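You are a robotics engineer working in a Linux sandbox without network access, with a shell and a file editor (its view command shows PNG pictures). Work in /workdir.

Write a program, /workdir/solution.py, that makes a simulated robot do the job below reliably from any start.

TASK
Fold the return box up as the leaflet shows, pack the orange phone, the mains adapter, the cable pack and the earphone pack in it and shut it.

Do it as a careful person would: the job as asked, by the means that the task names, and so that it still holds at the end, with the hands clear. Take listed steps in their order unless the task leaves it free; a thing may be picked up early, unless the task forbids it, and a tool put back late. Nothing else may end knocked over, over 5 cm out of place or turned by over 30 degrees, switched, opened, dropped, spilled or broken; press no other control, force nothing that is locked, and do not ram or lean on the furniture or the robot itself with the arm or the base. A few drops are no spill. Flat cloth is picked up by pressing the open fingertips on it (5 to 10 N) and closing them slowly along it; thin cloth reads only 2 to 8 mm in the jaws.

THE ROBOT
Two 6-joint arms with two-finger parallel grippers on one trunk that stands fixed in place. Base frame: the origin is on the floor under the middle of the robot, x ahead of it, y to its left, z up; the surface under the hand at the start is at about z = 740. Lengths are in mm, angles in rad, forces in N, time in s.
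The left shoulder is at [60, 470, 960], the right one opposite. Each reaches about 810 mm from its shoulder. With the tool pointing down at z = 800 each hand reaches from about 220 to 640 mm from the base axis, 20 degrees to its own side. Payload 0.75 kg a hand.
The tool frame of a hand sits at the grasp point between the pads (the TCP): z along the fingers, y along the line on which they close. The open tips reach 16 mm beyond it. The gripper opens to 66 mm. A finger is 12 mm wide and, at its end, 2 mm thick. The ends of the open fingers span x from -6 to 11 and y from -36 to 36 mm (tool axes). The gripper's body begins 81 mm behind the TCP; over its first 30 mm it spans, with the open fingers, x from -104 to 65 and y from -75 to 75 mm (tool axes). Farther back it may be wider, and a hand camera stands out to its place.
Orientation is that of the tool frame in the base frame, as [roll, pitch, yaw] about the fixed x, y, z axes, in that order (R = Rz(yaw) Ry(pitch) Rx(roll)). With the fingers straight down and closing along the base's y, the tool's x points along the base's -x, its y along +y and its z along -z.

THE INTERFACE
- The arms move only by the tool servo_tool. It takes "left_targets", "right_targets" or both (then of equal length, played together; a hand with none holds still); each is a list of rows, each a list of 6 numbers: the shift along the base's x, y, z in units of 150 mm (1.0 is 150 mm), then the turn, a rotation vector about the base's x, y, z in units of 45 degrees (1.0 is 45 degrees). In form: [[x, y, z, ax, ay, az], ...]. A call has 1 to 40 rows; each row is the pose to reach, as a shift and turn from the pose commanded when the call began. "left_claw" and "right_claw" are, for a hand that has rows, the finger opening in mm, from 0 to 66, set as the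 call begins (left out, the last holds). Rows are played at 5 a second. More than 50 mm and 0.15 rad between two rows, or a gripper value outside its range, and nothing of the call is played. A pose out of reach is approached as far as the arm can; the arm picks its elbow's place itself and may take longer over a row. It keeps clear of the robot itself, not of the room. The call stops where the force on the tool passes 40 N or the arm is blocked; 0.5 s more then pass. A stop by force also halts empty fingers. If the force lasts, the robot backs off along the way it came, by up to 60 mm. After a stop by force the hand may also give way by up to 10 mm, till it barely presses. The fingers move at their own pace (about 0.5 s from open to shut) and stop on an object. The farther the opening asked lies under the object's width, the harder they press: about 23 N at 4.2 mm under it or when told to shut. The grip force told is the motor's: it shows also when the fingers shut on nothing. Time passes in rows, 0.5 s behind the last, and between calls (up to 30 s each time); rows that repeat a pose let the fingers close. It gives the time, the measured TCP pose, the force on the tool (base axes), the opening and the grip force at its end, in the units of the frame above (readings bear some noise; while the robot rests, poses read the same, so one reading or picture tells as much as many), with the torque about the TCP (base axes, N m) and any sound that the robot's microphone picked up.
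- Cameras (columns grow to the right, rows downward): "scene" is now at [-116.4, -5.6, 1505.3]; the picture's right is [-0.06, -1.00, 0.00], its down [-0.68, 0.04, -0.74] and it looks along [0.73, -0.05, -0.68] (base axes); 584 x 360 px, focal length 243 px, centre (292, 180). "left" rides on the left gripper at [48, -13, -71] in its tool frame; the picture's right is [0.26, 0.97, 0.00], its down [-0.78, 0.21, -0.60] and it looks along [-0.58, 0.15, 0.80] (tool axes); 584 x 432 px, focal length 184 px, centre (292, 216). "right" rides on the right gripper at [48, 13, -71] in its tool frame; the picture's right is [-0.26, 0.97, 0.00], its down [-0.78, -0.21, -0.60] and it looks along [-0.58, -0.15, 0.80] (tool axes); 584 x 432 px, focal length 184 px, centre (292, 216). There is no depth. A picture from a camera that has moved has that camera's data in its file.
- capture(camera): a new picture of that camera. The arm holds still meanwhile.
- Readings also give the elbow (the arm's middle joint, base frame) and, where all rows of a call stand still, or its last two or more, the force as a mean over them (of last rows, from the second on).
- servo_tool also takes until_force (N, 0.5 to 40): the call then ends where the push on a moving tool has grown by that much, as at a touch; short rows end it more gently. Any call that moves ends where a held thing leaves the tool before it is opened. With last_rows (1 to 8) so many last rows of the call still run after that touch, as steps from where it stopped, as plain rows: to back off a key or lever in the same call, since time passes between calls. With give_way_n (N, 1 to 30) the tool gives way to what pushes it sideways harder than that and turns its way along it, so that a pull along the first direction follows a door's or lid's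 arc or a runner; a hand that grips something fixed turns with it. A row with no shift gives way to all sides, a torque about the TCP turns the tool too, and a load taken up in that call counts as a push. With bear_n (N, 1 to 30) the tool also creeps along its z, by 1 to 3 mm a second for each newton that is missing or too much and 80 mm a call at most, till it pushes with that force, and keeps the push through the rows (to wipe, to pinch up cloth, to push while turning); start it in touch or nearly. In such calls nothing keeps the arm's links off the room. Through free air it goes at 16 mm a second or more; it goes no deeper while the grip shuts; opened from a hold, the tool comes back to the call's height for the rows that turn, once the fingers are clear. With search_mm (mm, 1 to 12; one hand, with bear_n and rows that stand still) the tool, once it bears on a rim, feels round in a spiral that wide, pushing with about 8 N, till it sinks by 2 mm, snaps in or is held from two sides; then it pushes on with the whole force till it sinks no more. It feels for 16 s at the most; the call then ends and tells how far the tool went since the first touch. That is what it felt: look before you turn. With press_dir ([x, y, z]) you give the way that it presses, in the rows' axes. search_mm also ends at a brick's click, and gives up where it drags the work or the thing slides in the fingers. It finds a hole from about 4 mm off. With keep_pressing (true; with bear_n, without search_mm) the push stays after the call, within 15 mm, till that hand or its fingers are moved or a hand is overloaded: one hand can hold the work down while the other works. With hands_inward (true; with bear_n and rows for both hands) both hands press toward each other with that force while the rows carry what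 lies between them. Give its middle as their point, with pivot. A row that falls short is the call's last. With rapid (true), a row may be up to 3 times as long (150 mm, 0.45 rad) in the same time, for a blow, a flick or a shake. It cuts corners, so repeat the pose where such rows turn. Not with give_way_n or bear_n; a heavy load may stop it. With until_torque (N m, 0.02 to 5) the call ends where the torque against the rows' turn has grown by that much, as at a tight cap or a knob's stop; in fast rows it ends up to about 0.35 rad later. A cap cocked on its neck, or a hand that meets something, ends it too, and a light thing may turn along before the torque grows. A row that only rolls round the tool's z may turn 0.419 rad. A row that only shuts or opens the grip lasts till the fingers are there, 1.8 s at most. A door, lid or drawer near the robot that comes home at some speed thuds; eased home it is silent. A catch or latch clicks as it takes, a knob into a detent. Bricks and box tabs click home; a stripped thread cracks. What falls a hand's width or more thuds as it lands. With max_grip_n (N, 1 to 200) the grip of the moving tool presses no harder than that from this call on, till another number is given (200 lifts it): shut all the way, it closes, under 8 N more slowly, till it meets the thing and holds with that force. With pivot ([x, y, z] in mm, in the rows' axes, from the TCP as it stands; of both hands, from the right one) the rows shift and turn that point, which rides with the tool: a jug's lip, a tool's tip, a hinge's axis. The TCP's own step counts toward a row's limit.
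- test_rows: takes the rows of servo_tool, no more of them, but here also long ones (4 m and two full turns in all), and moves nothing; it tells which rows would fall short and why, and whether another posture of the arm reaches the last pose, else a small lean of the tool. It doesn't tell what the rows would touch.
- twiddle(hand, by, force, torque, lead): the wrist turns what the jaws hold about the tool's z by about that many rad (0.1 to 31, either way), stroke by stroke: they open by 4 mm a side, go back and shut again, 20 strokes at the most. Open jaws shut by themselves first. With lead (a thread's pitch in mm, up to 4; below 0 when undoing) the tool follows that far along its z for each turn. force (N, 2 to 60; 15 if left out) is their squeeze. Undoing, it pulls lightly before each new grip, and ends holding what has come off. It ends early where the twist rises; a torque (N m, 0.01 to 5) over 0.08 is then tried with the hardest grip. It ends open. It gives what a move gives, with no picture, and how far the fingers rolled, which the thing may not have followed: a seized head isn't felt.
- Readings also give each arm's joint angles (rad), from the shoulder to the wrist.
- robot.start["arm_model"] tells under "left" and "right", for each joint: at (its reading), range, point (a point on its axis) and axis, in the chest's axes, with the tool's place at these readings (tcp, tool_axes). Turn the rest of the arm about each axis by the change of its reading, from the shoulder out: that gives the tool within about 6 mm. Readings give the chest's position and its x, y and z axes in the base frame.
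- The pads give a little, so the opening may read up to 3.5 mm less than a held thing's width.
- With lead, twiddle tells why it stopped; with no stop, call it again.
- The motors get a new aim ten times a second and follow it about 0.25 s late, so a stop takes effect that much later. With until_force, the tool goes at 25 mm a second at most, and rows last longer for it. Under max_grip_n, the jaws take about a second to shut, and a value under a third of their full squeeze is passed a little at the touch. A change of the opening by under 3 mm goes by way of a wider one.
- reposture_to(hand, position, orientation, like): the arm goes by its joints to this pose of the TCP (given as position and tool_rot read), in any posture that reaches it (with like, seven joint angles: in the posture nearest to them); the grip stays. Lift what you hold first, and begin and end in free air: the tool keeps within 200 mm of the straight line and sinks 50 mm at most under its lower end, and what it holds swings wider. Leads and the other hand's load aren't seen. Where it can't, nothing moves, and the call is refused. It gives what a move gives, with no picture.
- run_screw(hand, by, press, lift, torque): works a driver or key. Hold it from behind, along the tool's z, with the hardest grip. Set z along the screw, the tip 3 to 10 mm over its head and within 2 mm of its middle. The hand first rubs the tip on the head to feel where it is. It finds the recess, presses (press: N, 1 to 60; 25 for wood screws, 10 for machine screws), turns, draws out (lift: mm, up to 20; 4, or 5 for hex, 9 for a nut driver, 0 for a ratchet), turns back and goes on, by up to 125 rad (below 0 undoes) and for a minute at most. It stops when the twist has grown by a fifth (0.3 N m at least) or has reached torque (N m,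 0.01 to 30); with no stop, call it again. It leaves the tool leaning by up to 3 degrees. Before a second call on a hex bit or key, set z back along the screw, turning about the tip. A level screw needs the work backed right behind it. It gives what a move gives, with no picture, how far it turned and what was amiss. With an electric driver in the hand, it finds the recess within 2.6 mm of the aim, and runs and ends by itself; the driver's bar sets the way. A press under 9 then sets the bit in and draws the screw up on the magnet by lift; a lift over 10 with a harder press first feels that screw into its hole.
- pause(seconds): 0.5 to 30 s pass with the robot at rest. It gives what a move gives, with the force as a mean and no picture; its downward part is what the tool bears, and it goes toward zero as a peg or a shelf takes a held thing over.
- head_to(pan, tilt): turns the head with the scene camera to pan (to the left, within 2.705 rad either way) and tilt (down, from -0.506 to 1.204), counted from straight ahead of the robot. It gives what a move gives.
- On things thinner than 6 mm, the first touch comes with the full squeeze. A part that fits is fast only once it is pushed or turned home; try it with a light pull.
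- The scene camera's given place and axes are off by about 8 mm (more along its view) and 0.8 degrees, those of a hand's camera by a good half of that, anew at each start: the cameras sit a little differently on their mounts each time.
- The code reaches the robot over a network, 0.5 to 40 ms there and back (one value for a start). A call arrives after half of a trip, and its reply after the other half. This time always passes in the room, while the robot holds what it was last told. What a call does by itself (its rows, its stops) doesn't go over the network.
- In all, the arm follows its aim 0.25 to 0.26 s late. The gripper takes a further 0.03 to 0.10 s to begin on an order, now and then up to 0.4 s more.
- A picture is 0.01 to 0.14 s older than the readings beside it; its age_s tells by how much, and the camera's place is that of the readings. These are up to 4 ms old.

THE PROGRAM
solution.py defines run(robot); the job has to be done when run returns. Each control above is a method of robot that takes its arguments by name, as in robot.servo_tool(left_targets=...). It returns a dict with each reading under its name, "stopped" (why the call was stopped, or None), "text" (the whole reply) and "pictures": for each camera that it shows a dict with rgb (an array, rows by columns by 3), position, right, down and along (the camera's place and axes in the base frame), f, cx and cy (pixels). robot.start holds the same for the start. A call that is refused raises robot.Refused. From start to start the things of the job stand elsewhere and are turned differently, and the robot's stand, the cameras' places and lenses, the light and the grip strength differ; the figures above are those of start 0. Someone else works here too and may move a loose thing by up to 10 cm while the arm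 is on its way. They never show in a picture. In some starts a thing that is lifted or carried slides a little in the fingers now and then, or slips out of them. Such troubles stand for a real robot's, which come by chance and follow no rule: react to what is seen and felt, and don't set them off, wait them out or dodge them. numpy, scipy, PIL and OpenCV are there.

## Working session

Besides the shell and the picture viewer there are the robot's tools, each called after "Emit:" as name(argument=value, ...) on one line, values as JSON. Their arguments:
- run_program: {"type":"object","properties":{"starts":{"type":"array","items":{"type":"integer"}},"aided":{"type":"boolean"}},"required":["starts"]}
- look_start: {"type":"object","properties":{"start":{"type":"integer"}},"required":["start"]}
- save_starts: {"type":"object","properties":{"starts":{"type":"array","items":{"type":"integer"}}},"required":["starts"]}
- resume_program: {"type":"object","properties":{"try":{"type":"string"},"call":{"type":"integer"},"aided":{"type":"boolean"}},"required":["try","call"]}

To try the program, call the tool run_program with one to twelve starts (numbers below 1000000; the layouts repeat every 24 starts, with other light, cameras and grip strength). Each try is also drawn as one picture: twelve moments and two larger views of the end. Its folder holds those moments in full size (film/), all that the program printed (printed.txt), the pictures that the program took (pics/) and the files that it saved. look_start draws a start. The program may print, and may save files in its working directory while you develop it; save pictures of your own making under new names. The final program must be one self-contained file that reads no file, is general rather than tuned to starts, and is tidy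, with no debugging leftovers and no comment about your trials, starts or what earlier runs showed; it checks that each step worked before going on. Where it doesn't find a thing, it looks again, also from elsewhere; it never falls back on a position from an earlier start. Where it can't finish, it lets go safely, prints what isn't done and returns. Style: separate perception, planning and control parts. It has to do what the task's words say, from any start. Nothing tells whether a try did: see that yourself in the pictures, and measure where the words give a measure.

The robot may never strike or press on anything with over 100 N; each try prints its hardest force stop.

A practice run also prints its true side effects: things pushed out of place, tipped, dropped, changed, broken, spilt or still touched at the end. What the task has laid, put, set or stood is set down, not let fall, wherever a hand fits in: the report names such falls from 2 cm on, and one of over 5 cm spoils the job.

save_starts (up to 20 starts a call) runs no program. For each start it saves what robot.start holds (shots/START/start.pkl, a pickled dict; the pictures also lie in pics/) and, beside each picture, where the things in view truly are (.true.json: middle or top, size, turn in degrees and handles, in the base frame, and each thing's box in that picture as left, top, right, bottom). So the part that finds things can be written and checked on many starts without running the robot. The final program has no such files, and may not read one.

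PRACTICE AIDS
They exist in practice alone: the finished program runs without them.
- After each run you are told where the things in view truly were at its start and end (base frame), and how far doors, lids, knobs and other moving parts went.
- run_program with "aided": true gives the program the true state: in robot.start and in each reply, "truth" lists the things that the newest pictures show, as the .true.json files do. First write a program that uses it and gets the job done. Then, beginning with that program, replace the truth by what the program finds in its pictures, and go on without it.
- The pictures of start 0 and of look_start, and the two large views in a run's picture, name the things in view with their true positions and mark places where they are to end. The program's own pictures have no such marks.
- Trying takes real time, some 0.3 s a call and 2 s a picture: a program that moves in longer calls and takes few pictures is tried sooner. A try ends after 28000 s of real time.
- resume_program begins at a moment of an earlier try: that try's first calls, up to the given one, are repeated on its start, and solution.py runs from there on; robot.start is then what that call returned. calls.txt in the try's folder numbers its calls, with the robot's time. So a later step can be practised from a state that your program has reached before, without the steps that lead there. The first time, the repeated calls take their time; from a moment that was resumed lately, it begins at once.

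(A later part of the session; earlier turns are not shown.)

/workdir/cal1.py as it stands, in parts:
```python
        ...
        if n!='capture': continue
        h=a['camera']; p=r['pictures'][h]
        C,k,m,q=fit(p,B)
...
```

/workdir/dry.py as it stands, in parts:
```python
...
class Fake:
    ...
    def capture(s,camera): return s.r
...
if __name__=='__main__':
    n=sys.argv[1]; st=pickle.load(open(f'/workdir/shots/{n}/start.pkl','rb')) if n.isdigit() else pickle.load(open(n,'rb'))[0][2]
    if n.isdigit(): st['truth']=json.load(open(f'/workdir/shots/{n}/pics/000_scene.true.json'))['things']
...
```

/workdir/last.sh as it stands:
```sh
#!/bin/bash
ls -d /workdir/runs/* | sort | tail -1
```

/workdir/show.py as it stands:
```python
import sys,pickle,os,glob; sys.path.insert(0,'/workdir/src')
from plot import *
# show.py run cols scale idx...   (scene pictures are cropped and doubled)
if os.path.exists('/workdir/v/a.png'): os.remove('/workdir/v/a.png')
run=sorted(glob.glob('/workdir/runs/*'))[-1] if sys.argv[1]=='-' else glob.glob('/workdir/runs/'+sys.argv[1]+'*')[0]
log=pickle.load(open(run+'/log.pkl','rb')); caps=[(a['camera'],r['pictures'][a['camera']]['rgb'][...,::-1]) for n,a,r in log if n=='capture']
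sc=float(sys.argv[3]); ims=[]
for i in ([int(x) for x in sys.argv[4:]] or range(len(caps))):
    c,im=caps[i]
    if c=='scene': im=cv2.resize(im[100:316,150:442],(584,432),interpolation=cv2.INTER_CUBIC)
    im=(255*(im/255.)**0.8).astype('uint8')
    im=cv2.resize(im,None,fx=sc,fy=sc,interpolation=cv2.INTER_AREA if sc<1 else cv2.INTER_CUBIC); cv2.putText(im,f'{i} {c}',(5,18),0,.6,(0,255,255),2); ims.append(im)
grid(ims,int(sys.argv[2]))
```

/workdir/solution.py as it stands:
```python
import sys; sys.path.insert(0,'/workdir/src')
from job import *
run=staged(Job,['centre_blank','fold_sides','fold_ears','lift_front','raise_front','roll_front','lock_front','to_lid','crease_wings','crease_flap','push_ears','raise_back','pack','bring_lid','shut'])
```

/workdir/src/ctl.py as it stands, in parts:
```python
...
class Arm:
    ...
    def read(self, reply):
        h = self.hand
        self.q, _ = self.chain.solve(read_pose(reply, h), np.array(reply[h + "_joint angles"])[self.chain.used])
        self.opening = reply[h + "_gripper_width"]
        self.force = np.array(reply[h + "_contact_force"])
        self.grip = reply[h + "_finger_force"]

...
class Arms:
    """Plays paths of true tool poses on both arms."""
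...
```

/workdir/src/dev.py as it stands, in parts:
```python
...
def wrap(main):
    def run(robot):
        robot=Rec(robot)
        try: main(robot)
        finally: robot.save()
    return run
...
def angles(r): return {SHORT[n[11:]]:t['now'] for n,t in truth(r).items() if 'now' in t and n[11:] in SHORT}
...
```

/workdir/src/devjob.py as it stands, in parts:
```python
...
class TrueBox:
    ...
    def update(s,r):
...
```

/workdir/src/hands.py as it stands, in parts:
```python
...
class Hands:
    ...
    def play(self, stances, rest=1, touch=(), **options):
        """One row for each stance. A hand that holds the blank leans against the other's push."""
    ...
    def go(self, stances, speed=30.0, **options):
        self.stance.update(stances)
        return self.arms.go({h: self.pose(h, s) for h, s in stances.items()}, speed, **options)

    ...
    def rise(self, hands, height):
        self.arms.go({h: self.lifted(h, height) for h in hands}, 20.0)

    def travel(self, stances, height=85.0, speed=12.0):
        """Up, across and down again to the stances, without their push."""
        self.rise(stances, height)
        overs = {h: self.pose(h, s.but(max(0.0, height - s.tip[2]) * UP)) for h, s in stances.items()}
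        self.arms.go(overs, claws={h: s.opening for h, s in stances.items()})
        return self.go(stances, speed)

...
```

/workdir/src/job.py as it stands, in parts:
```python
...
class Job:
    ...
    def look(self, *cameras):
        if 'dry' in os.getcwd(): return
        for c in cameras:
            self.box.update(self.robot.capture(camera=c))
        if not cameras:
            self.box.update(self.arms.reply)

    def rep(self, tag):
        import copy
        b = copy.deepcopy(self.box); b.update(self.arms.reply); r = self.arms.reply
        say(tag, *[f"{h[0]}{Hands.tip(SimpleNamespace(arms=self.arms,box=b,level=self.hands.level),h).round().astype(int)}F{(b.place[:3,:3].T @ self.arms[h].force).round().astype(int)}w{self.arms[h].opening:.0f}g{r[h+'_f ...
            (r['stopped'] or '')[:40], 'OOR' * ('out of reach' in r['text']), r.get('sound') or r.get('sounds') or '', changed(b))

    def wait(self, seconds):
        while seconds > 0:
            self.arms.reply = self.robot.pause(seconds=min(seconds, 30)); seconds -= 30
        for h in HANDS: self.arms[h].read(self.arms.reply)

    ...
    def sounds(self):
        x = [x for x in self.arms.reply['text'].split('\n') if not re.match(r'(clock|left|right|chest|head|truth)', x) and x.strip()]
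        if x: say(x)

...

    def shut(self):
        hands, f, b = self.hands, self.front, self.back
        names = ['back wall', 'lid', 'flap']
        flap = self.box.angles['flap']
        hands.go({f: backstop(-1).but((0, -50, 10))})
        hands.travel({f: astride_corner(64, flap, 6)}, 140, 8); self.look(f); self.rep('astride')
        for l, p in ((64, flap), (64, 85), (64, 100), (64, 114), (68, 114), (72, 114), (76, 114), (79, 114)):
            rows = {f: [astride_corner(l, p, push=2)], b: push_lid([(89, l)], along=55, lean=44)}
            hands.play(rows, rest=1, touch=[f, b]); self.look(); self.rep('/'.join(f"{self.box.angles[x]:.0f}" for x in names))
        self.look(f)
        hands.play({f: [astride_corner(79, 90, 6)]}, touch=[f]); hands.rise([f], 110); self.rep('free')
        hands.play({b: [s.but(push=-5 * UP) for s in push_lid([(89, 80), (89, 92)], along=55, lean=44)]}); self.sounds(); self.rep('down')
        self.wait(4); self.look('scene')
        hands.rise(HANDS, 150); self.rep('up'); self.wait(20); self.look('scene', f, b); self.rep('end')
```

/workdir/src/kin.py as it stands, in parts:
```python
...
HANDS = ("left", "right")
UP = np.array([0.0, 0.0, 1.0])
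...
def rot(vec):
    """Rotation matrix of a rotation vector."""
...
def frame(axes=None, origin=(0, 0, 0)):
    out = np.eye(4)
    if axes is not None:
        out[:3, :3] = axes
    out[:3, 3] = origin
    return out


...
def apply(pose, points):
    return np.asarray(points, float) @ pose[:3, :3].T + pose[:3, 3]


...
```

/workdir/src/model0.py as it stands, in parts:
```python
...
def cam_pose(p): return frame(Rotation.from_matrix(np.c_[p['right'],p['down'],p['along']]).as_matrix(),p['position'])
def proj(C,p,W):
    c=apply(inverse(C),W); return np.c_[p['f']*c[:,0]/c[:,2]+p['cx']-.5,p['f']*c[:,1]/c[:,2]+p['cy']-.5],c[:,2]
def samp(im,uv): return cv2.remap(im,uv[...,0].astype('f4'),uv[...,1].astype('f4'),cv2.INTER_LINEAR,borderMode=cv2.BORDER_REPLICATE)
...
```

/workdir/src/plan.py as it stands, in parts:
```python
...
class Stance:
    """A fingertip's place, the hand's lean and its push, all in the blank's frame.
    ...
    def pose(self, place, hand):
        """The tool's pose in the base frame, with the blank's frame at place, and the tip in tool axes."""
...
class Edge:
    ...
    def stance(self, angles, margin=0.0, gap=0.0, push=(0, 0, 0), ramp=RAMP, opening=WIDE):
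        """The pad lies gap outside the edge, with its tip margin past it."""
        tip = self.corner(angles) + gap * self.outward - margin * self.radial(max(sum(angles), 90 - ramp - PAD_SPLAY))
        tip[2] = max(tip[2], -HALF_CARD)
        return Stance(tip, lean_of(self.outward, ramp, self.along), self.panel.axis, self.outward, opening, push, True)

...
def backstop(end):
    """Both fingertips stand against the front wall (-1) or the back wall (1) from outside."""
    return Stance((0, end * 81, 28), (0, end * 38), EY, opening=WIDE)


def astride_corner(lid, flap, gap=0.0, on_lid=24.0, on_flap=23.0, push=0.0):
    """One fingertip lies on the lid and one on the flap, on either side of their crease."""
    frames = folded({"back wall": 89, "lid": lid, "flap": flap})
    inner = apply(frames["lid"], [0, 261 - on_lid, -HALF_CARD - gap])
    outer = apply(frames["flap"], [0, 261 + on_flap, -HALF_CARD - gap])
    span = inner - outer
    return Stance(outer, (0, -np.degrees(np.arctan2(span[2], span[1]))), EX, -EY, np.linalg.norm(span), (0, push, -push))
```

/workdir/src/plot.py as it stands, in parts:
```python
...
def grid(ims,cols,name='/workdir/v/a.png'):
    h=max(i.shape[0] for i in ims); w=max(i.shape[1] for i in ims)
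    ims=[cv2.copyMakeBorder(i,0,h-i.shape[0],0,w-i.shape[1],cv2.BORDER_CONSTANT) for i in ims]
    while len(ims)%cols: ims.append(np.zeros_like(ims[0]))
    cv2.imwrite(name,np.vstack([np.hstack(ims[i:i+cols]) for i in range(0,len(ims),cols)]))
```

```bash
cd /workdir; python - <<'E'
s=open('src/job.py').read()
a=s.index("    def shut(self):")
s=s[:a]+'''    def shut(self):
        hands, f, b = self.hands, self.front, self.back
        names = ['back wall', 'lid', 'flap']
        flap = self.box.angles['flap']
        hands.go({f: backstop(-1).but((0, -50, 10))})
        hands.travel({f: astride_corner(62, flap, 5)}, 140, 8); self.rep('astride')
        hands.go({b: hands.stance[b].but((0, 70, 10))}); self.rep('left')
        hands.travel({b: backstop(1).but(12 * EY)}, 70); self.look(); hands.go({b: backstop(1).but(-1 * EY)}, 5, touch=[b]); self.rep('backed')
        for l, p in ((64, flap + 5), (64, 90), (64, 104), (64, 118), (68, 118), (72, 118), (76, 116), (79, 114)):
            hands.play({f: [astride_corner(l, p, push=3)]}, rest=1, touch=[f]); self.rep('')
        self.look(f)
        hands.play({f: [astride_corner(79, 90, 6)]}, touch=[f]); hands.rise([f], 100); self.rep('free')
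        press = Stance((0, -45, 51), (0, -25), EY, opening=WIDE, lowest=True)
        hands.travel({f: press.but(50 * UP)}, 100)
        hands.go({f: press}, 6, touch=[f]); hands.play({f: [press.but(push=-8 * UP)]}, rest=2); self.sounds(); self.rep('down')
        self.wait(4); self.look('scene')
        hands.go({b: backstop(1).but(20 * EY)})
        hands.rise(HANDS, 150); self.rep('up'); self.wait(30); self.look('scene', f, b); self.rep('end')
'''
open('src/job.py','w').write(s)
E
echo "067 bring_lid" > from.txt; python dry.py 0 | tail -28
```

```text
resume at call 604
call 3 gap 4 ['shut']
call 4 gap 9 ['shut']
left min [ 0.5  0.3  1.1  0.1  0.6 -2. ] max [0.9 0.7 1.9 1.2 1.3 0.8] last [ 0.8  0.4  1.5  0.4  0.9 -1. ] minabs q4 0.63
right min [ 0.6  0.3  1.8  0.8  0.5 -1.9] max [ 0.7  0.6  1.9  1.3  0.7 -1.4] last [ 0.7  0.3  1.8  0.8  0.7 -1.4] minabs q4 0.47
26 calls
```

Emit:
resume_program(try="067_start0", call=604, aided=true)

```text
start 0: the program ran to its end; ended at 967 s after 34 calls; force stops 0; side effects: none; picture: runs/068_start0/film.png
truly, at the start (base frame, mm): return box middle [408.0, 26.0, 741.0], turned 165.0 degrees; orange phone middle [404.0, 377.0, 748.0], turned 114.0 degrees; return box inside top [408.0, 24.0, 743.0], turned 165.0 degrees; mains adapter middle [635.0, 276.0, 751.0], turned 11.0 degrees; cable pack middle [383.0, -351.0, 750.0], turned -24.0 degrees; earphone pack middle [629.0, -350.0, 749.0], turned 174.0 degrees; return box right front ear middle [314.0, 154.0, 741.0], turned to -0.0 degrees (shut 90.0, open 0.0); return box right side middle [288.0, 57.0, 741.0], turned to 0.0 degrees (shut 90.0, open 0.0); return box front wall middle [433.0, 122.0, 741.0], turned to -0.0 degrees (shut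 90.0, open 0.0); return box wall top middle [440.0, 149.0, 741.0], turned to -0.0 degrees (shut 90.0, open 0.0); return box inner wall middle [447.0, 175.0, 741.0], turned to -0.0 degrees (shut 90.0, open 0.0); return box lid middle [359.0, -160.0, 741.0], turned to -0.0 degrees (shut 90.0, open 0.0); return box right lid wing middle [249.0, -134.0, 741.0], turned to 0.0 degrees (shut 90.0, open 0.0); return box lid flap middle [337.0, -246.0, 741.0], turned to 0.0 degrees (shut 90.0, open 0.0); return box right back ear middle [264.0, -38.0, 741.0], turned to 0.0 degrees (shut 90.0, open 0.0); return box back wall middle [383.0, -70.0, 741.0], turned to -0.0 degrees (shut 90.0, open 0.0)
truly, at the end (base frame, mm): return box inside top [385.0, 11.0, 743.0], turned 177.0 degrees; return box wall top middle [388.0, 84.0, 791.0], turned to 82.3 degrees (shut 90.0, open 0.0); return box lid middle [384.0, 6.0, 790.0], turned to 92.7 degrees (shut 90.0, open 0.0); return box lid flap middle [388.0, 76.0, 769.0], turned to 87.1 degrees (shut 90.0, open 0.0); return box back wall middle [381.0, -62.0, 766.0], turned to 87.7 degrees (shut 90.0, open 0.0); return box inner wall middle [388.0, 80.0, 767.0], turned to 96.8 degrees (shut 90.0, open 0.0); return box front wall middle [388.0, 87.0, 766.0], turned to 89.5 degrees (shut 90.0, open 0.0); return box left lid wing middle [478.0, 5.0, 771.0], turned to 91.7 degrees (shut 90.0, open 0.0); return box right lid wing middle [293.0, 13.0, 772.0], turned to 98.3 degrees (shut 90.0, open 0.0); return box left side middle [484.0, 8.0, 766.0], turned to 89.7 degrees (shut 90.0, open 0.0); return box right side middle [286.0, 17.0, 766.0], turned to 89.7 degrees (shut 90.0, open 0.0); leaflet middle [784.0, -54.0, 873.0],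 turned -93.0 degrees
truly, parts that move: return box right front ear turns from 90 (shut) to 0 (open) degrees: -0 at the start, -0 to -0 on the way, -0 at the end; return box right side turns from 90 (shut) to 0 (open) degrees: 0 at the start, 0 to 89.7 on the way, 89.7 at the end; return box front wall turns from 90 (shut) to 0 (open) degrees: -0 at the start, -0 to 89.5 on the way, 89.5 at the end; return box wall top turns from 90 (shut) to 0 (open) degrees: -0 at the start, -0 to 82.3 on the way, 82.3 at the end; return box inner wall turns from 90 (shut) to 0 (open) degrees: -0 at the start, -0 to 99.2 on the way, 96.8 at the end; return box lid turns from 90 (shut) to 0 (open) degrees: -0 at the start, -0.6 to 92.7 on the way, 92.7 at the end; return box right lid wing turns from 90 (shut) to 0 (open) degrees: 0 at the start, 0 to 99.3 on the way, 98.3 at the end; return box lid flap turns from 90 (shut) to 0 (open) degrees: 0 at the start, 0 to 124.5 on the way, 87.1 at the end
```

```bash
cd /workdir; cat $(./last.sh)/out.txt | cut -c1-240
```

```text
astride l[ -1 -66 105]F[-3 3 5]w46g0 r[-1 25 81]F[4 4 6]w0g18    [387 8 177] FW90 WT82 IW97 BW91 lid60 flap70 NS89 NFE89 NBE95 NW99 FS89 FFE90 FBE97 FW92
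left l[ -1 -67 104]F[-2 2 4]w46g0 r[ 1 96 90]F[-7 -7 -6]w0g18    [387 8 177] BW88 lid61
backed l[ -1 -67 103]F[0 0 3]w46g0 r[ 0 82 27]F[6 6 4]w66g0    [387 8 177]
 l[ 1 -61 94]F[-12 11 -1]w39g0 r[ 0 82 28]F[7 6 4]w66g0    [387 8 177] lid66 flap78
 l[ 1 -58 91]F[-11 10 -1]w36g1 r[-1 81 28]F[4 7 4]w66g0    [386 7 177] lid68 flap87
 l[ 0 -54 89]F[-11 8 -1]w29g0 r[-1 81 27]F[4 6 4]w66g0    [386 7 177] BW86 flap99
 l[ 0 -49 88]F[-11 6 -1]w26g2 r[-2 81 27]F[4 7 3]w66g0    [386 7 177] flap111
 l[ 0 -54 78]F[-5 3 3]w27g1 r[-2 81 27]F[3 6 4]w66g0    [386 7 177] lid73 flap106 FBE94
 l[ 0 -56 71]F[-3 1 5]w27g2 r[-2 81 27]F[4 5 3]w66g0    [386 7 177] lid76 flap104 NBE92 FBE92
 l[ 0 -57 61]F[-2 -1 6]w27g2 r[-2 81 27]F[3 6 4]w66g0    [386 7 177] lid80 NBE89 FBE90
 l[ 0 -59 53]F[ 0 -1 4]w28g1 r[-2 80 27]F[2 5 3]w66g0    [386 6 177] lid83 flap101
free l[ -3 -67 105]F[ 2 -2 -7]w44g0 r[-3 86 27]F[2 3 4]w66g0    [385 13 177] lid80 flap92
down l[ -2 -43 45]F[-2 3 4]w66g0 r[-3 85 26]F[1 2 3]w66g0    [385 13 177] BW90 lid92 flap88 NBE93 FBE93
up l[ -4 -39 148]F[ 2 -1 -6]w66g0 r[ -2 101 150]F[-2 -1 -6]w66g0    [385 13 177] BW88 FBE92
end l[ -6 -38 156]F[-3 3 -1]w66g0 r[ -2 98 157]F[-2 -3 -3]w66g0    [385 13 177]
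== shut call 637 clock 964.7 out [385 13 177.2] FW90 WT82 IW97 BW88 lid93 flap87 NS90 NFE89? NBE92 NW98 FS90 FFE90? FBE92 FW92
```

View /workdir/runs/068_start0/film.png

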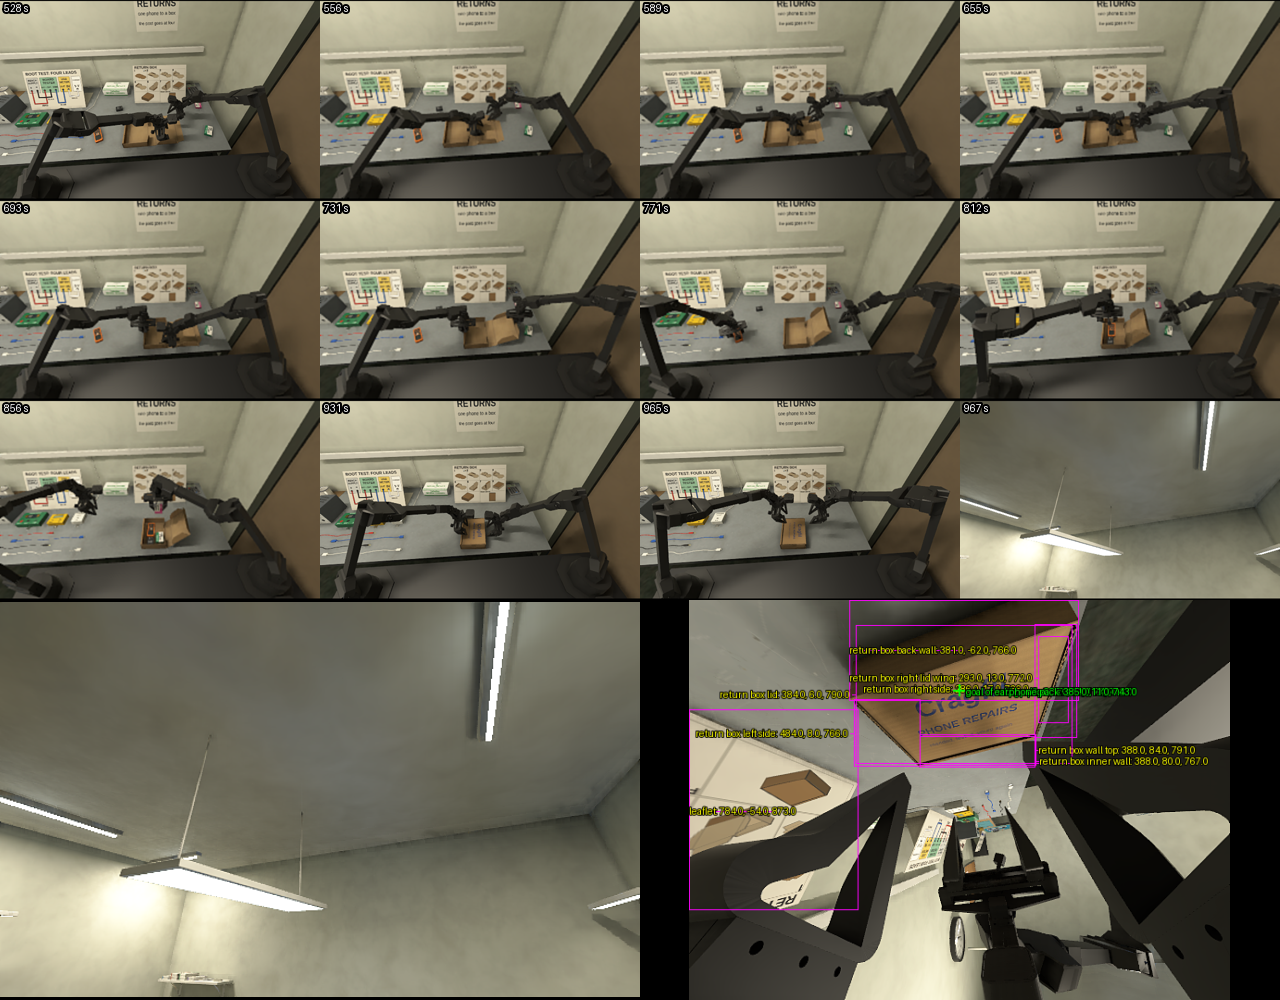

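```bash
cd /workdir; python show.py - 2 1; python - <<'E'
import json
t=json.load(open('/workdir/shots/0/pics/000_scene.true.json'))
for x in t['things']: print(x)
E
```

```text
{'name': 'return box', 'centre': [408.0, 26.0, 741.0], 'size': [198.0, 148.0, 3.0], 'yaw': 165.0, 'tilt': 0, 'foot_top_z': [740.0, 743.0], 'box': [249, 215, 301, 267]}
{'name': 'orange phone', 'centre': [404.0, 377.0, 748.0], 'size': [46.0, 108.0, 16.0], 'yaw': 114.0, 'tilt': 0, 'foot_top_z': [740.0, 756.0], 'box': [170, 230, 189, 259]}
{'name': 'return box inside', 'top': [408.0, 24.0, 743.0], 'size': [171.0, 111.0], 'yaw': 165.0}
{'name': 'mains adapter', 'centre': [635.0, 276.0, 751.0], 'size': [38.0, 50.0, 22.0], 'yaw': 11.0, 'tilt': 0, 'foot_top_z': [740.0, 762.0], 'box': [211, 193, 224, 202]}
{'name': 'cable pack', 'centre': [383.0, -351.0, 750.0], 'size': [70.0, 46.0, 20.0], 'yaw': -24.0, 'tilt': 0, 'foot_top_z': [740.0, 760.0], 'box': [372, 226, 388, 248]}
{'name': 'earphone pack', 'centre': [629.0, -350.0, 749.0], 'size': [62.0, 44.0, 19.0], 'yaw': 174.0, 'tilt': 0, 'foot_top_z': [740.0, 759.0], 'box': [356, 185, 368, 197]}
{'name': 'return box right front ear', 'centre': [314.0, 154.0, 741.0], 'handles': [[324.0, 175.0, 741.0]], 'moves': 'turns', 'axis': [0.97, -0.25, 0.0], 'pivot': [306.0, 126.0, 741.0], 'now': -0.0, 'shut_open': [90.0, 0.0], 'box': [229, 257, 249, 272]}
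{'name': 'return box right side', 'centre': [288.0, 57.0, 741.0], 'moves': 'turns', 'axis': [0.25, 0.97, 0.0], 'pivot': [312.0, 51.0, 741.0], 'now': 0.0, 'shut_open': [90.0, 0.0], 'box': [245, 259, 290, 281]}
{'name': 'return box front wall', 'centre': [433.0, 122.0, 741.0], 'moves': 'turns', 'axis': [0.97, -0.25, 0.0], 'pivot': [427.0, 98.0, 741.0], 'now': -0.0, 'shut_open': [90.0, 0.0], 'box': [235, 213, 264, 260]}
{'name': 'return box wall top', 'centre': [440.0, 149.0, 741.0], 'moves': 'turns', 'axis': [0.97, -0.25, 0.0], 'pivot': [439.0, 145.0, 741.0], 'now': -0.0, 'shut_open': [90.0, 0.0], 'box': [234, 214, 252, 256]}
{'name': 'return box inner wall', 'centre': [447.0, 175.0, 741.0], 'handles': [[451.0, 191.0, 741.0]], 'moves': 'turns', 'axis': [0.97, -0.25, 0.0], 'pivot': [441.0, 152.0, 741.0], 'now': -0.0, 'shut_open': [90.0, 0.0], 'box': [221, 213, 251, 256]}
{'name': 'return box lid', 'centre': [359.0, -160.0, 741.0], 'moves': 'turns', 'axis': [-0.97, 0.25, 0.0], 'pivot': [377.0, -93.0, 741.0], 'now': -0.0, 'shut_open': [90.0, 0.0], 'box': [306, 223, 350, 276]}
{'name': 'return box right lid wing', 'centre': [249.0, -134.0, 741.0], 'handles': [[232.0, -142.0, 741.0]], 'moves': 'turns', 'axis': [0.25, 0.97, 0.0], 'pivot': [268.0, -136.0, 741.0], 'now': 0.0, 'shut_open': [90.0, 0.0], 'box': [308, 268, 346, 286]}
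{'name': 'return box lid flap', 'centre': [337.0, -246.0, 741.0], 'handles': [[333.0, -258.0, 741.0]], 'moves': 'turns', 'axis': [-0.97, 0.25, 0.0], 'pivot': [342.0, -227.0, 741.0], 'now': 0.0, 'shut_open': [90.0, 0.0], 'box': [348, 229, 361, 274]}
{'name': 'return box right back ear', 'centre': [264.0, -38.0, 741.0], 'handles': [[263.0, -59.0, 741.0]], 'moves': 'turns', 'axis': [-0.97, 0.25, 0.0], 'pivot': [270.0, -11.0, 741.0], 'now': 0.0, 'shut_open': [90.0, 0.0], 'box': [287, 267, 307, 282]}
{'name': 'return box back wall', 'centre': [383.0, -70.0, 741.0], 'moves': 'turns', 'axis': [-0.97, 0.25, 0.0], 'pivot': [389.0, -46.0, 741.0], 'now': -0.0, 'shut_open': [90.0, 0.0], 'box': [291, 220, 314, 269]}
```

View /workdir/v/a.png

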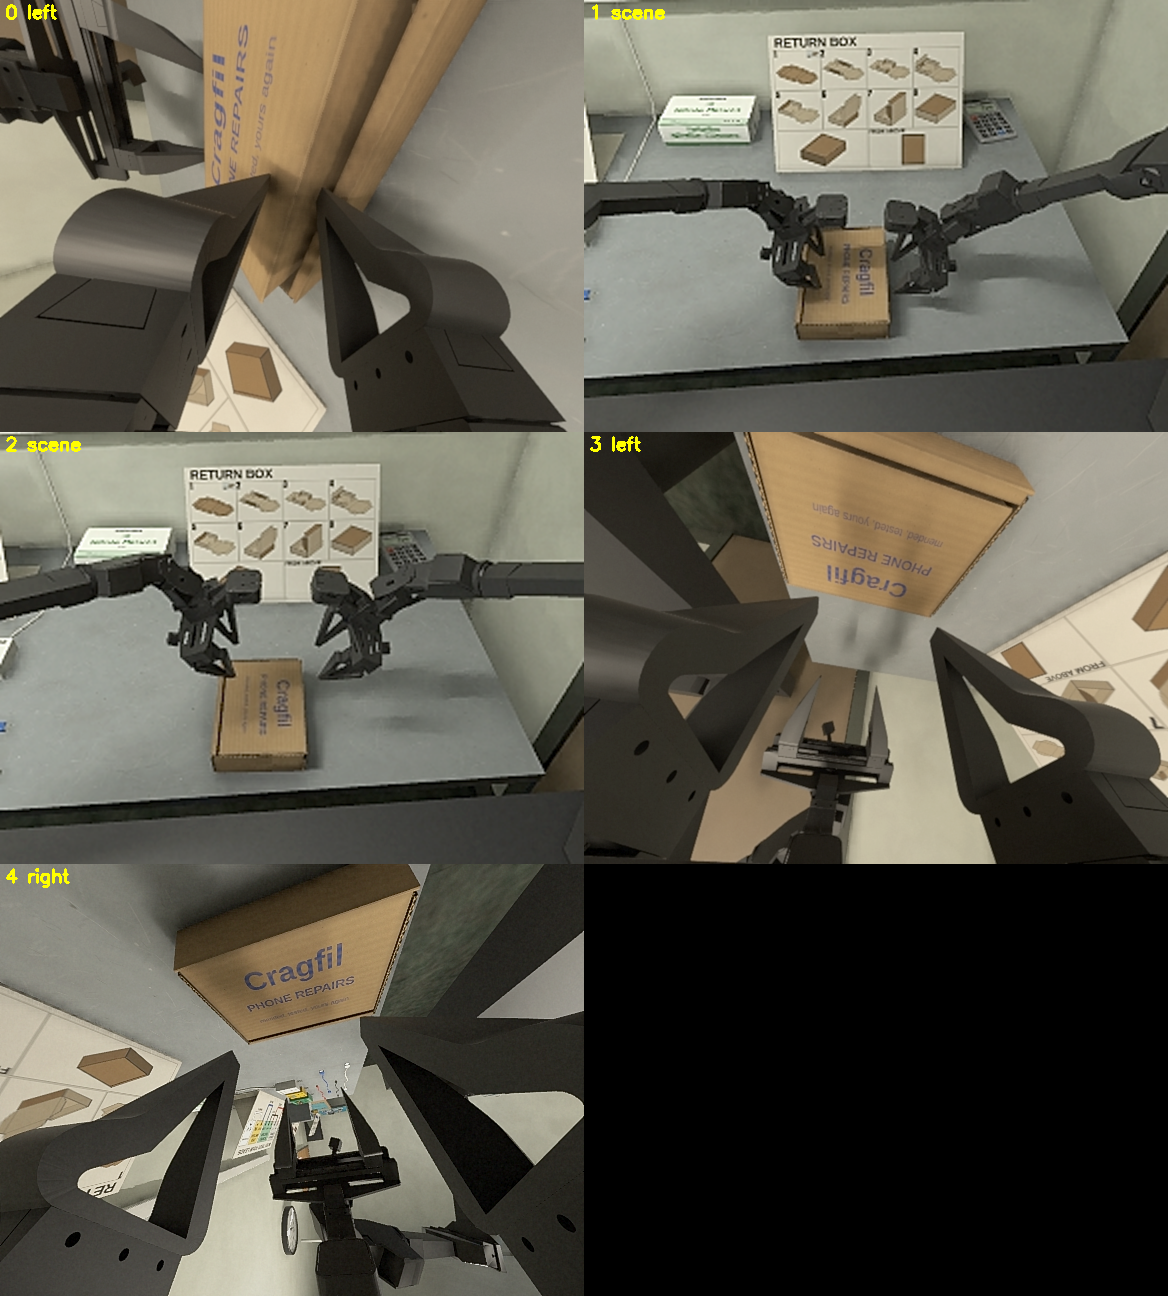

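```bash
cd /workdir; cat src/plot.py; cat cal1.py; cat > tv.py <<'E'
import sys,pickle; sys.path.insert(0,'src')
from model0 import *
from plot import *
ims=[]
for n in range(int(sys.argv[1]),int(sys.argv[2])):
    st=pickle.load(open(f'shots/{n}/start.pkl','rb')); p=st['pictures']['scene']
    X,Y=np.meshgrid(np.arange(850,150,-3.),np.arange(620,-620,-3.),indexing='ij')
    uv,_=proj(cam_pose(p),p,np.c_[X.ravel(),Y.ravel(),0*X.ravel()+740])
    im=samp(p['rgb'],uv.reshape(*X.shape,2))[...,::-1].copy(); cv2.putText(im,str(n),(4,16),0,.6,(0,255,255),2); ims.append(im)
grid(ims,3)
E
python tv.py 0 12; cp v/a.png v/b.png; python tv.py 12 24
```

```text
import cv2, numpy as np
COL=[(200,60,0),(0,0,220),(0,150,0),(150,0,150),(0,140,200),(120,120,0),(80,80,80),(200,0,200)]
def panel(series,title='',w=420,h=200,dots=False):
    im=np.full((h,w,3),255,np.uint8)
    S=[(np.arange(len(s)),np.array(s,float)) if not isinstance(s,tuple) else (np.array(s[0],float),np.array(s[1],float)) for s in series]
    xs=np.concatenate([s[0] for s in S]); ys=np.concatenate([s[1] for s in S])
    x0,x1,y0,y1=np.nanmin(xs),np.nanmax(xs)+1e-9,np.nanmin(ys),np.nanmax(ys)+1e-9
    X=lambda x:int(40+(x-x0)/(x1-x0)*(w-50)); Y=lambda y:int(h-16-(y-y0)/(y1-y0)*(h-32))
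    if y0<0<y1: cv2.line(im,(40,Y(0)),(w,Y(0)),(190,190,190),1)
    if x0<0<x1: cv2.line(im,(X(0),0),(X(0),h),(190,190,190),1)
    for (x,y),c in zip(S,COL*3):
        P=[(X(a),Y(b)) for a,b in zip(x,y) if np.isfinite(b)]
        if not dots: cv2.polylines(im,[np.array(P)],False,c,1,cv2.LINE_AA)
        for p in P: cv2.circle(im,p,2 if dots else 1,c,-1)
    t=lambda s,p:cv2.putText(im,s,p,0,0.38,(0,0,0),1,cv2.LINE_AA)
    t(title,(60,11)); t(f'{y1:.3g}',(0,20)); t(f'{y0:.3g}',(0,h-16)); t(f'{x0:.3g}',(40,h-2)); t(f'{x1:.3g}',(w-40,h-2))
    return im
def grid(ims,cols,name='/workdir/v/a.png'):
    h=max(i.shape[0] for i in ims); w=max(i.shape[1] for i in ims)
    ims=[cv2.copyMakeBorder(i,0,h-i.shape[0],0,w-i.shape[1],cv2.BORDER_CONSTANT) for i in ims]
    while len(ims)%cols: ims.append(np.zeros_like(ims[0]))
    cv2.imwrite(name,np.vstack([np.hstack(ims[i:i+cols]) for i in range(0,len(ims),cols)]))
import sys,pickle; sys.path.insert(0,'src')
from model0 import *; from plot import *
np.set_printoptions(precision=1,suppress=True,linewidth=200)
P,L=pickle.load(open('boxposes.pkl','rb'))
acc=0;wt=0;out=[]
for run,s in (('004_start0',0),('004_start1',1)):
    log=pickle.load(open(f'runs/{run}/log.pkl','rb')); B=frame(rot([0,0,P[s,2]]),[*P[s,:2],740])
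    for i,(n,a,r) in enumerate(log):
        if n!='capture': continue
        h=a['camera']; p=r['pictures'][h]
        C,k,m,q=fit(p,B)
        if C is None or k<120 or m>.45: continue
        C0=cam_pose(p); d=difference(C,C0)
        sd=np.sqrt(np.diag(q['cov']))
        if h!='scene':
            st=log[0][2]; T=C0@inverse(cam_pose(st['pictures'][h]))@read_pose(st,h); ch=Chain(st,h); r=log[i-2][2]; qq,_=ch.solve(T,np.array(r[h+'_joint angles'])[ch.used]); Tt=C@inverse(C0)@T; dt=difference(Tt,T)
            out.append((run,h,r,C,q['cov'],T,qq,C0))
            if s==0: print(i,h,k,round(m,2),'cam',d[:3],np.degrees(d[3:]),'tcp',dt[:3],'rot(tool)',np.degrees(T[:3,:3].T@dt[3:]),'sd',sd[:3],np.array(r[h+'_joint angles'])[[0,1,3,4,5,6]])
            sc=3.; xs=np.arange(-195,315,1/sc); ys=np.arange(-160,160,1/sc); Y,X=np.meshgrid(xs,ys)
            uv,z=proj(C,p,apply(B,np.c_[X.ravel(),Y.ravel(),3+0*X.ravel()])); uv=uv.reshape(*X.shape,2)
            im=samp(p['rgb'].astype('f4'),uv); ok=(uv>0).all(2)&(uv[...,0]<583)&(uv[...,1]<431)&(z.reshape(X.shape)>0)
            dark=cv2.dilate(cv2.morphologyEx((p['rgb'].mean(2)<70).astype('u1'),cv2.MORPH_OPEN,np.ones((5,5),'u1')),np.ones((7,7),'u1')); ok&=samp(dark,uv)==0
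            gu=np.gradient(uv[...,0]); gv=np.gradient(uv[...,1]); ar=np.abs(gu[0]*gv[1]-gu[1]*gv[0])
            e=apply(inverse(B),C[:3,3]); steep=e[2]/np.sqrt((X-e[0])**2+(Y-e[1])**2+e[2]**2)
            w=ok*ar**1.5*steep**4; acc=acc+im*w[...,None]; wt=wt+w
pickle.dump(out,open('cal.pkl','wb'))
acc=acc+acc[::-1]; wt=wt+wt[::-1]
im=(acc/np.maximum(wt,1e-12)[...,None]).clip(0,255).astype('u1')[...,::-1][480:].copy(); np.save('v/half.npy',im)
im2=im.copy()
cv2.polylines(im2,[np.round(np.array([((y+195)*3,x*3) for x,y in HALF])).astype(int)],False,(255,0,0),1)
for y in range(-180,320,20): cv2.line(im,((y+195)*3,0),((y+195)*3,8),(0,0,0)); cv2.putText(im,str(y),((y+195)*3-12,22),0,.4,(0,0,0))
for x in range(0,160,10): cv2.line(im,(0,x*3),(8,x*3),(0,0,0)); cv2.putText(im,str(x),(10,x*3+4),0,.4,(0,0,0))
grid([im,im2],1)
```

View /workdir/v/b.png

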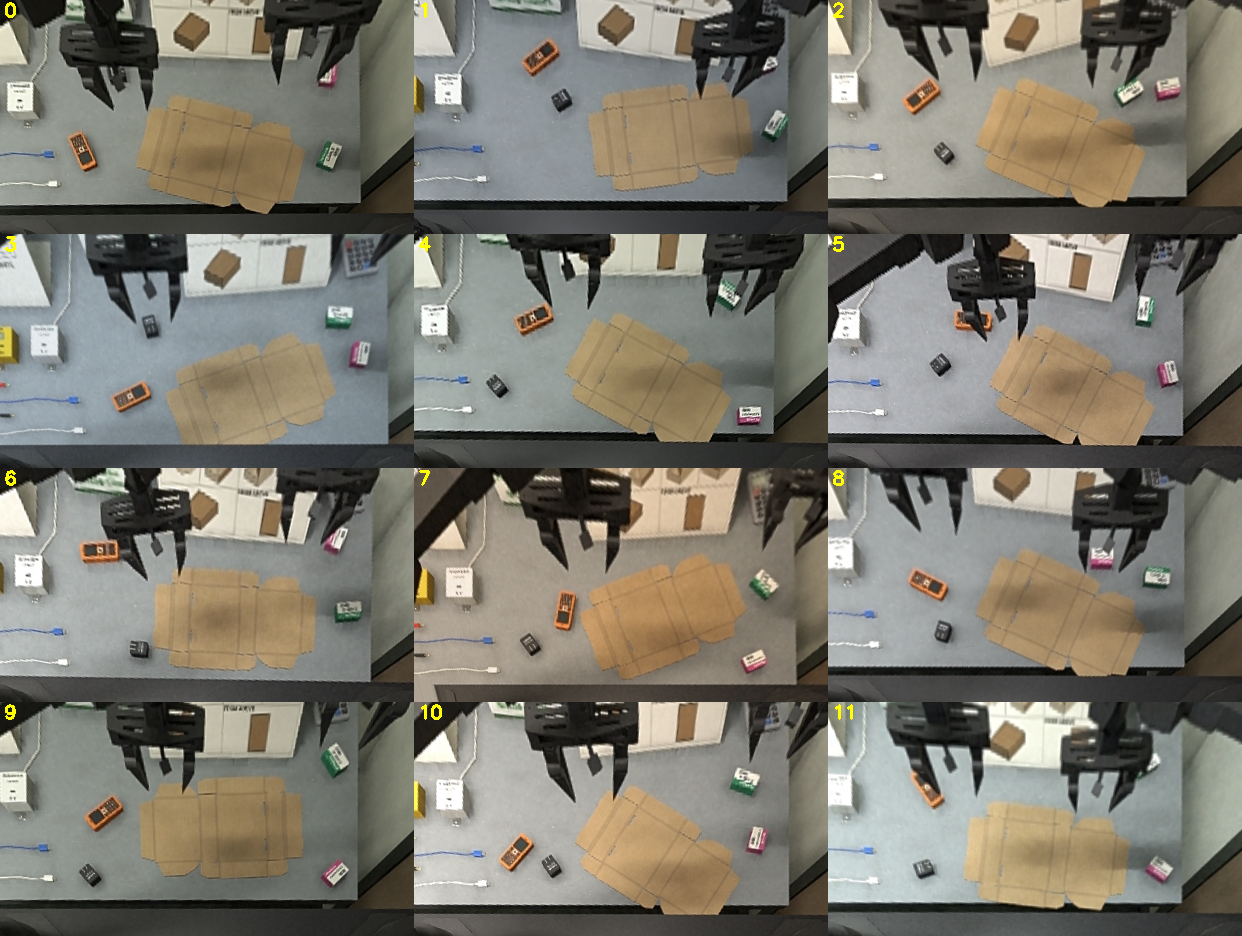

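View /workdir/v/a.png

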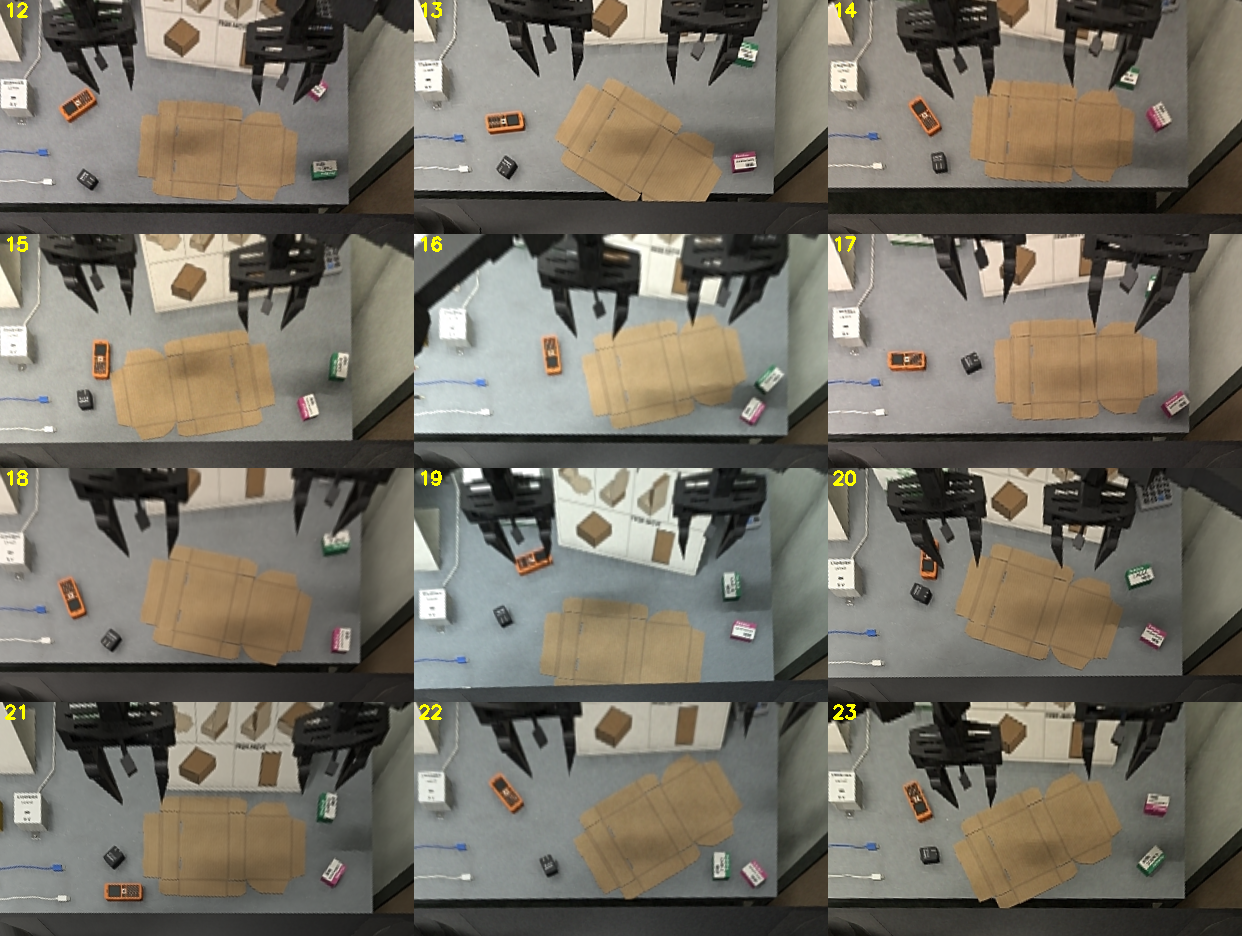

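```bash
cd /workdir; rm -f from.txt; cp solution.py old_solution.py; cp -r src src_old; cat > solution.py <<'E'
import sys; sys.path.insert(0,'/workdir/src')
from devjob import *
VIEWS=[((0,120,110),(0,10),EY),((110,60,70),(7,25),EY),((-110,70,80),(-7,36),EY),((0,10,80),(0,42),EY),
       ((70,60,100),(5,30),EX),((60,170,90),(8,-10),EX),((90,110,90),(25,0),EX-0.5*EY)]
def main(robot):
    arms=Arms(robot); box=TrueBox(); box.update(robot.start)
    def side(h,x=0,y=0): return frame(np.diag([-1.,1 if h=='left' else -1,1]),[x,y,TABLE_Z])
    park={h:Stance((-330,430,230),(0,0),EX).pose(side(h),h)[0] for h in HANDS}
    arms.go(park); box.update(robot.capture(camera='scene'))
    c=apply(box.place,[0,61,0])
    for h in HANDS:
        for t,l,a in VIEWS:
            arms.go({h:Stance(t,l,a).pose(side(h,np.clip(c[0],370,420),np.clip(c[1],-40,40)),h)[0]},rest=2); robot.capture(camera=h)
        for n,t in box.items.items():
            if n in('orange phone','mains adapter','cable pack','earphone pack') and (t['centre'][1]>0)==(h=='left'):
                p=np.array(t['centre']); d=SHOULDERS[h][:2]-p[:2]; yaw=np.arctan2(d[1],d[0])
                arms.go({h:Stance((10,0,85),(np.interp(np.linalg.norm(d),[450,700],[0,40]),0),EX).pose(frame(rot(UP*yaw),[*p[:2],TABLE_Z]),h)[0]},rest=2); robot.capture(camera=h)
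        arms.go({h:park[h]})
run=wrap(main)
E
for n in 3 7 9 19 16; do python dry.py $n | tail -3; done
```

```text
left min [ 0.1 -0.3  1.1 -0.6  0.4 -1.5] max [1.3 0.8 2.1 1.  1.5 2.1] last [ 0.1 -0.2  2.1 -0.   1.3  0.1] minabs q4 0.4
right min [ 0.  -0.3  1.4 -0.6  0.3 -1.8] max [1.2 0.7 2.2 1.2 1.6 2.1] last [ 0.1 -0.2  2.1 -0.   1.3  0.1] minabs q4 0.31
21 calls
left min [ 0.1 -0.3  0.7 -0.5  0.5 -1.4] max [1.1 1.  2.2 0.9 1.8 2. ] last [ 0.1 -0.2  2.1  0.   1.3  0.1] minabs q4 0.47
right min [ 0.  -0.3  1.1 -0.6  0.4 -1.7] max [1.1 0.9 2.5 1.  1.4 2. ] last [ 0.1 -0.2  2.1 -0.   1.3  0.1] minabs q4 0.38
21 calls
left min [ 0.1 -0.3  0.7 -0.5  0.5 -1.4] max [1.1 1.  2.3 0.9 1.5 2. ] last [ 0.1 -0.2  2.1  0.   1.3  0.1] minabs q4 0.46
right min [ 0.1 -0.3  1.1 -0.6  0.4 -1.7] max [1.1 0.9 2.4 1.  1.6 2. ] last [ 0.1 -0.2  2.1 -0.   1.3  0.1] minabs q4 0.38
21 calls
left min [ 0.1 -0.3  1.2 -0.6  0.3 -1.6] max [1.2 0.8 2.1 1.1 1.4 2.1] last [ 0.1 -0.2  2.1 -0.   1.3  0.1] minabs q4 0.34
right min [ 0.1 -0.3  1.2 -0.6  0.3 -1.6] max [1.2 0.8 2.2 1.1 1.4 2.1] last [ 0.1 -0.2  2.1  0.   1.3  0.1] minabs q4 0.34
21 calls
left min [ 0.1 -0.3  0.7 -0.5  0.5 -1.4] max [1.1 1.  2.1 0.9 1.7 2. ] last [ 0.1 -0.2  2.1  0.   1.3  0.1] minabs q4 0.47
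right min [ 0.1 -0.3  1.1 -0.6  0.4 -1.7] max [1.1 0.9 2.4 1.  1.5 2. ] last [ 0.1 -0.2  2.1  0.   1.3  0.1] minabs q4 0.38
21 calls
```

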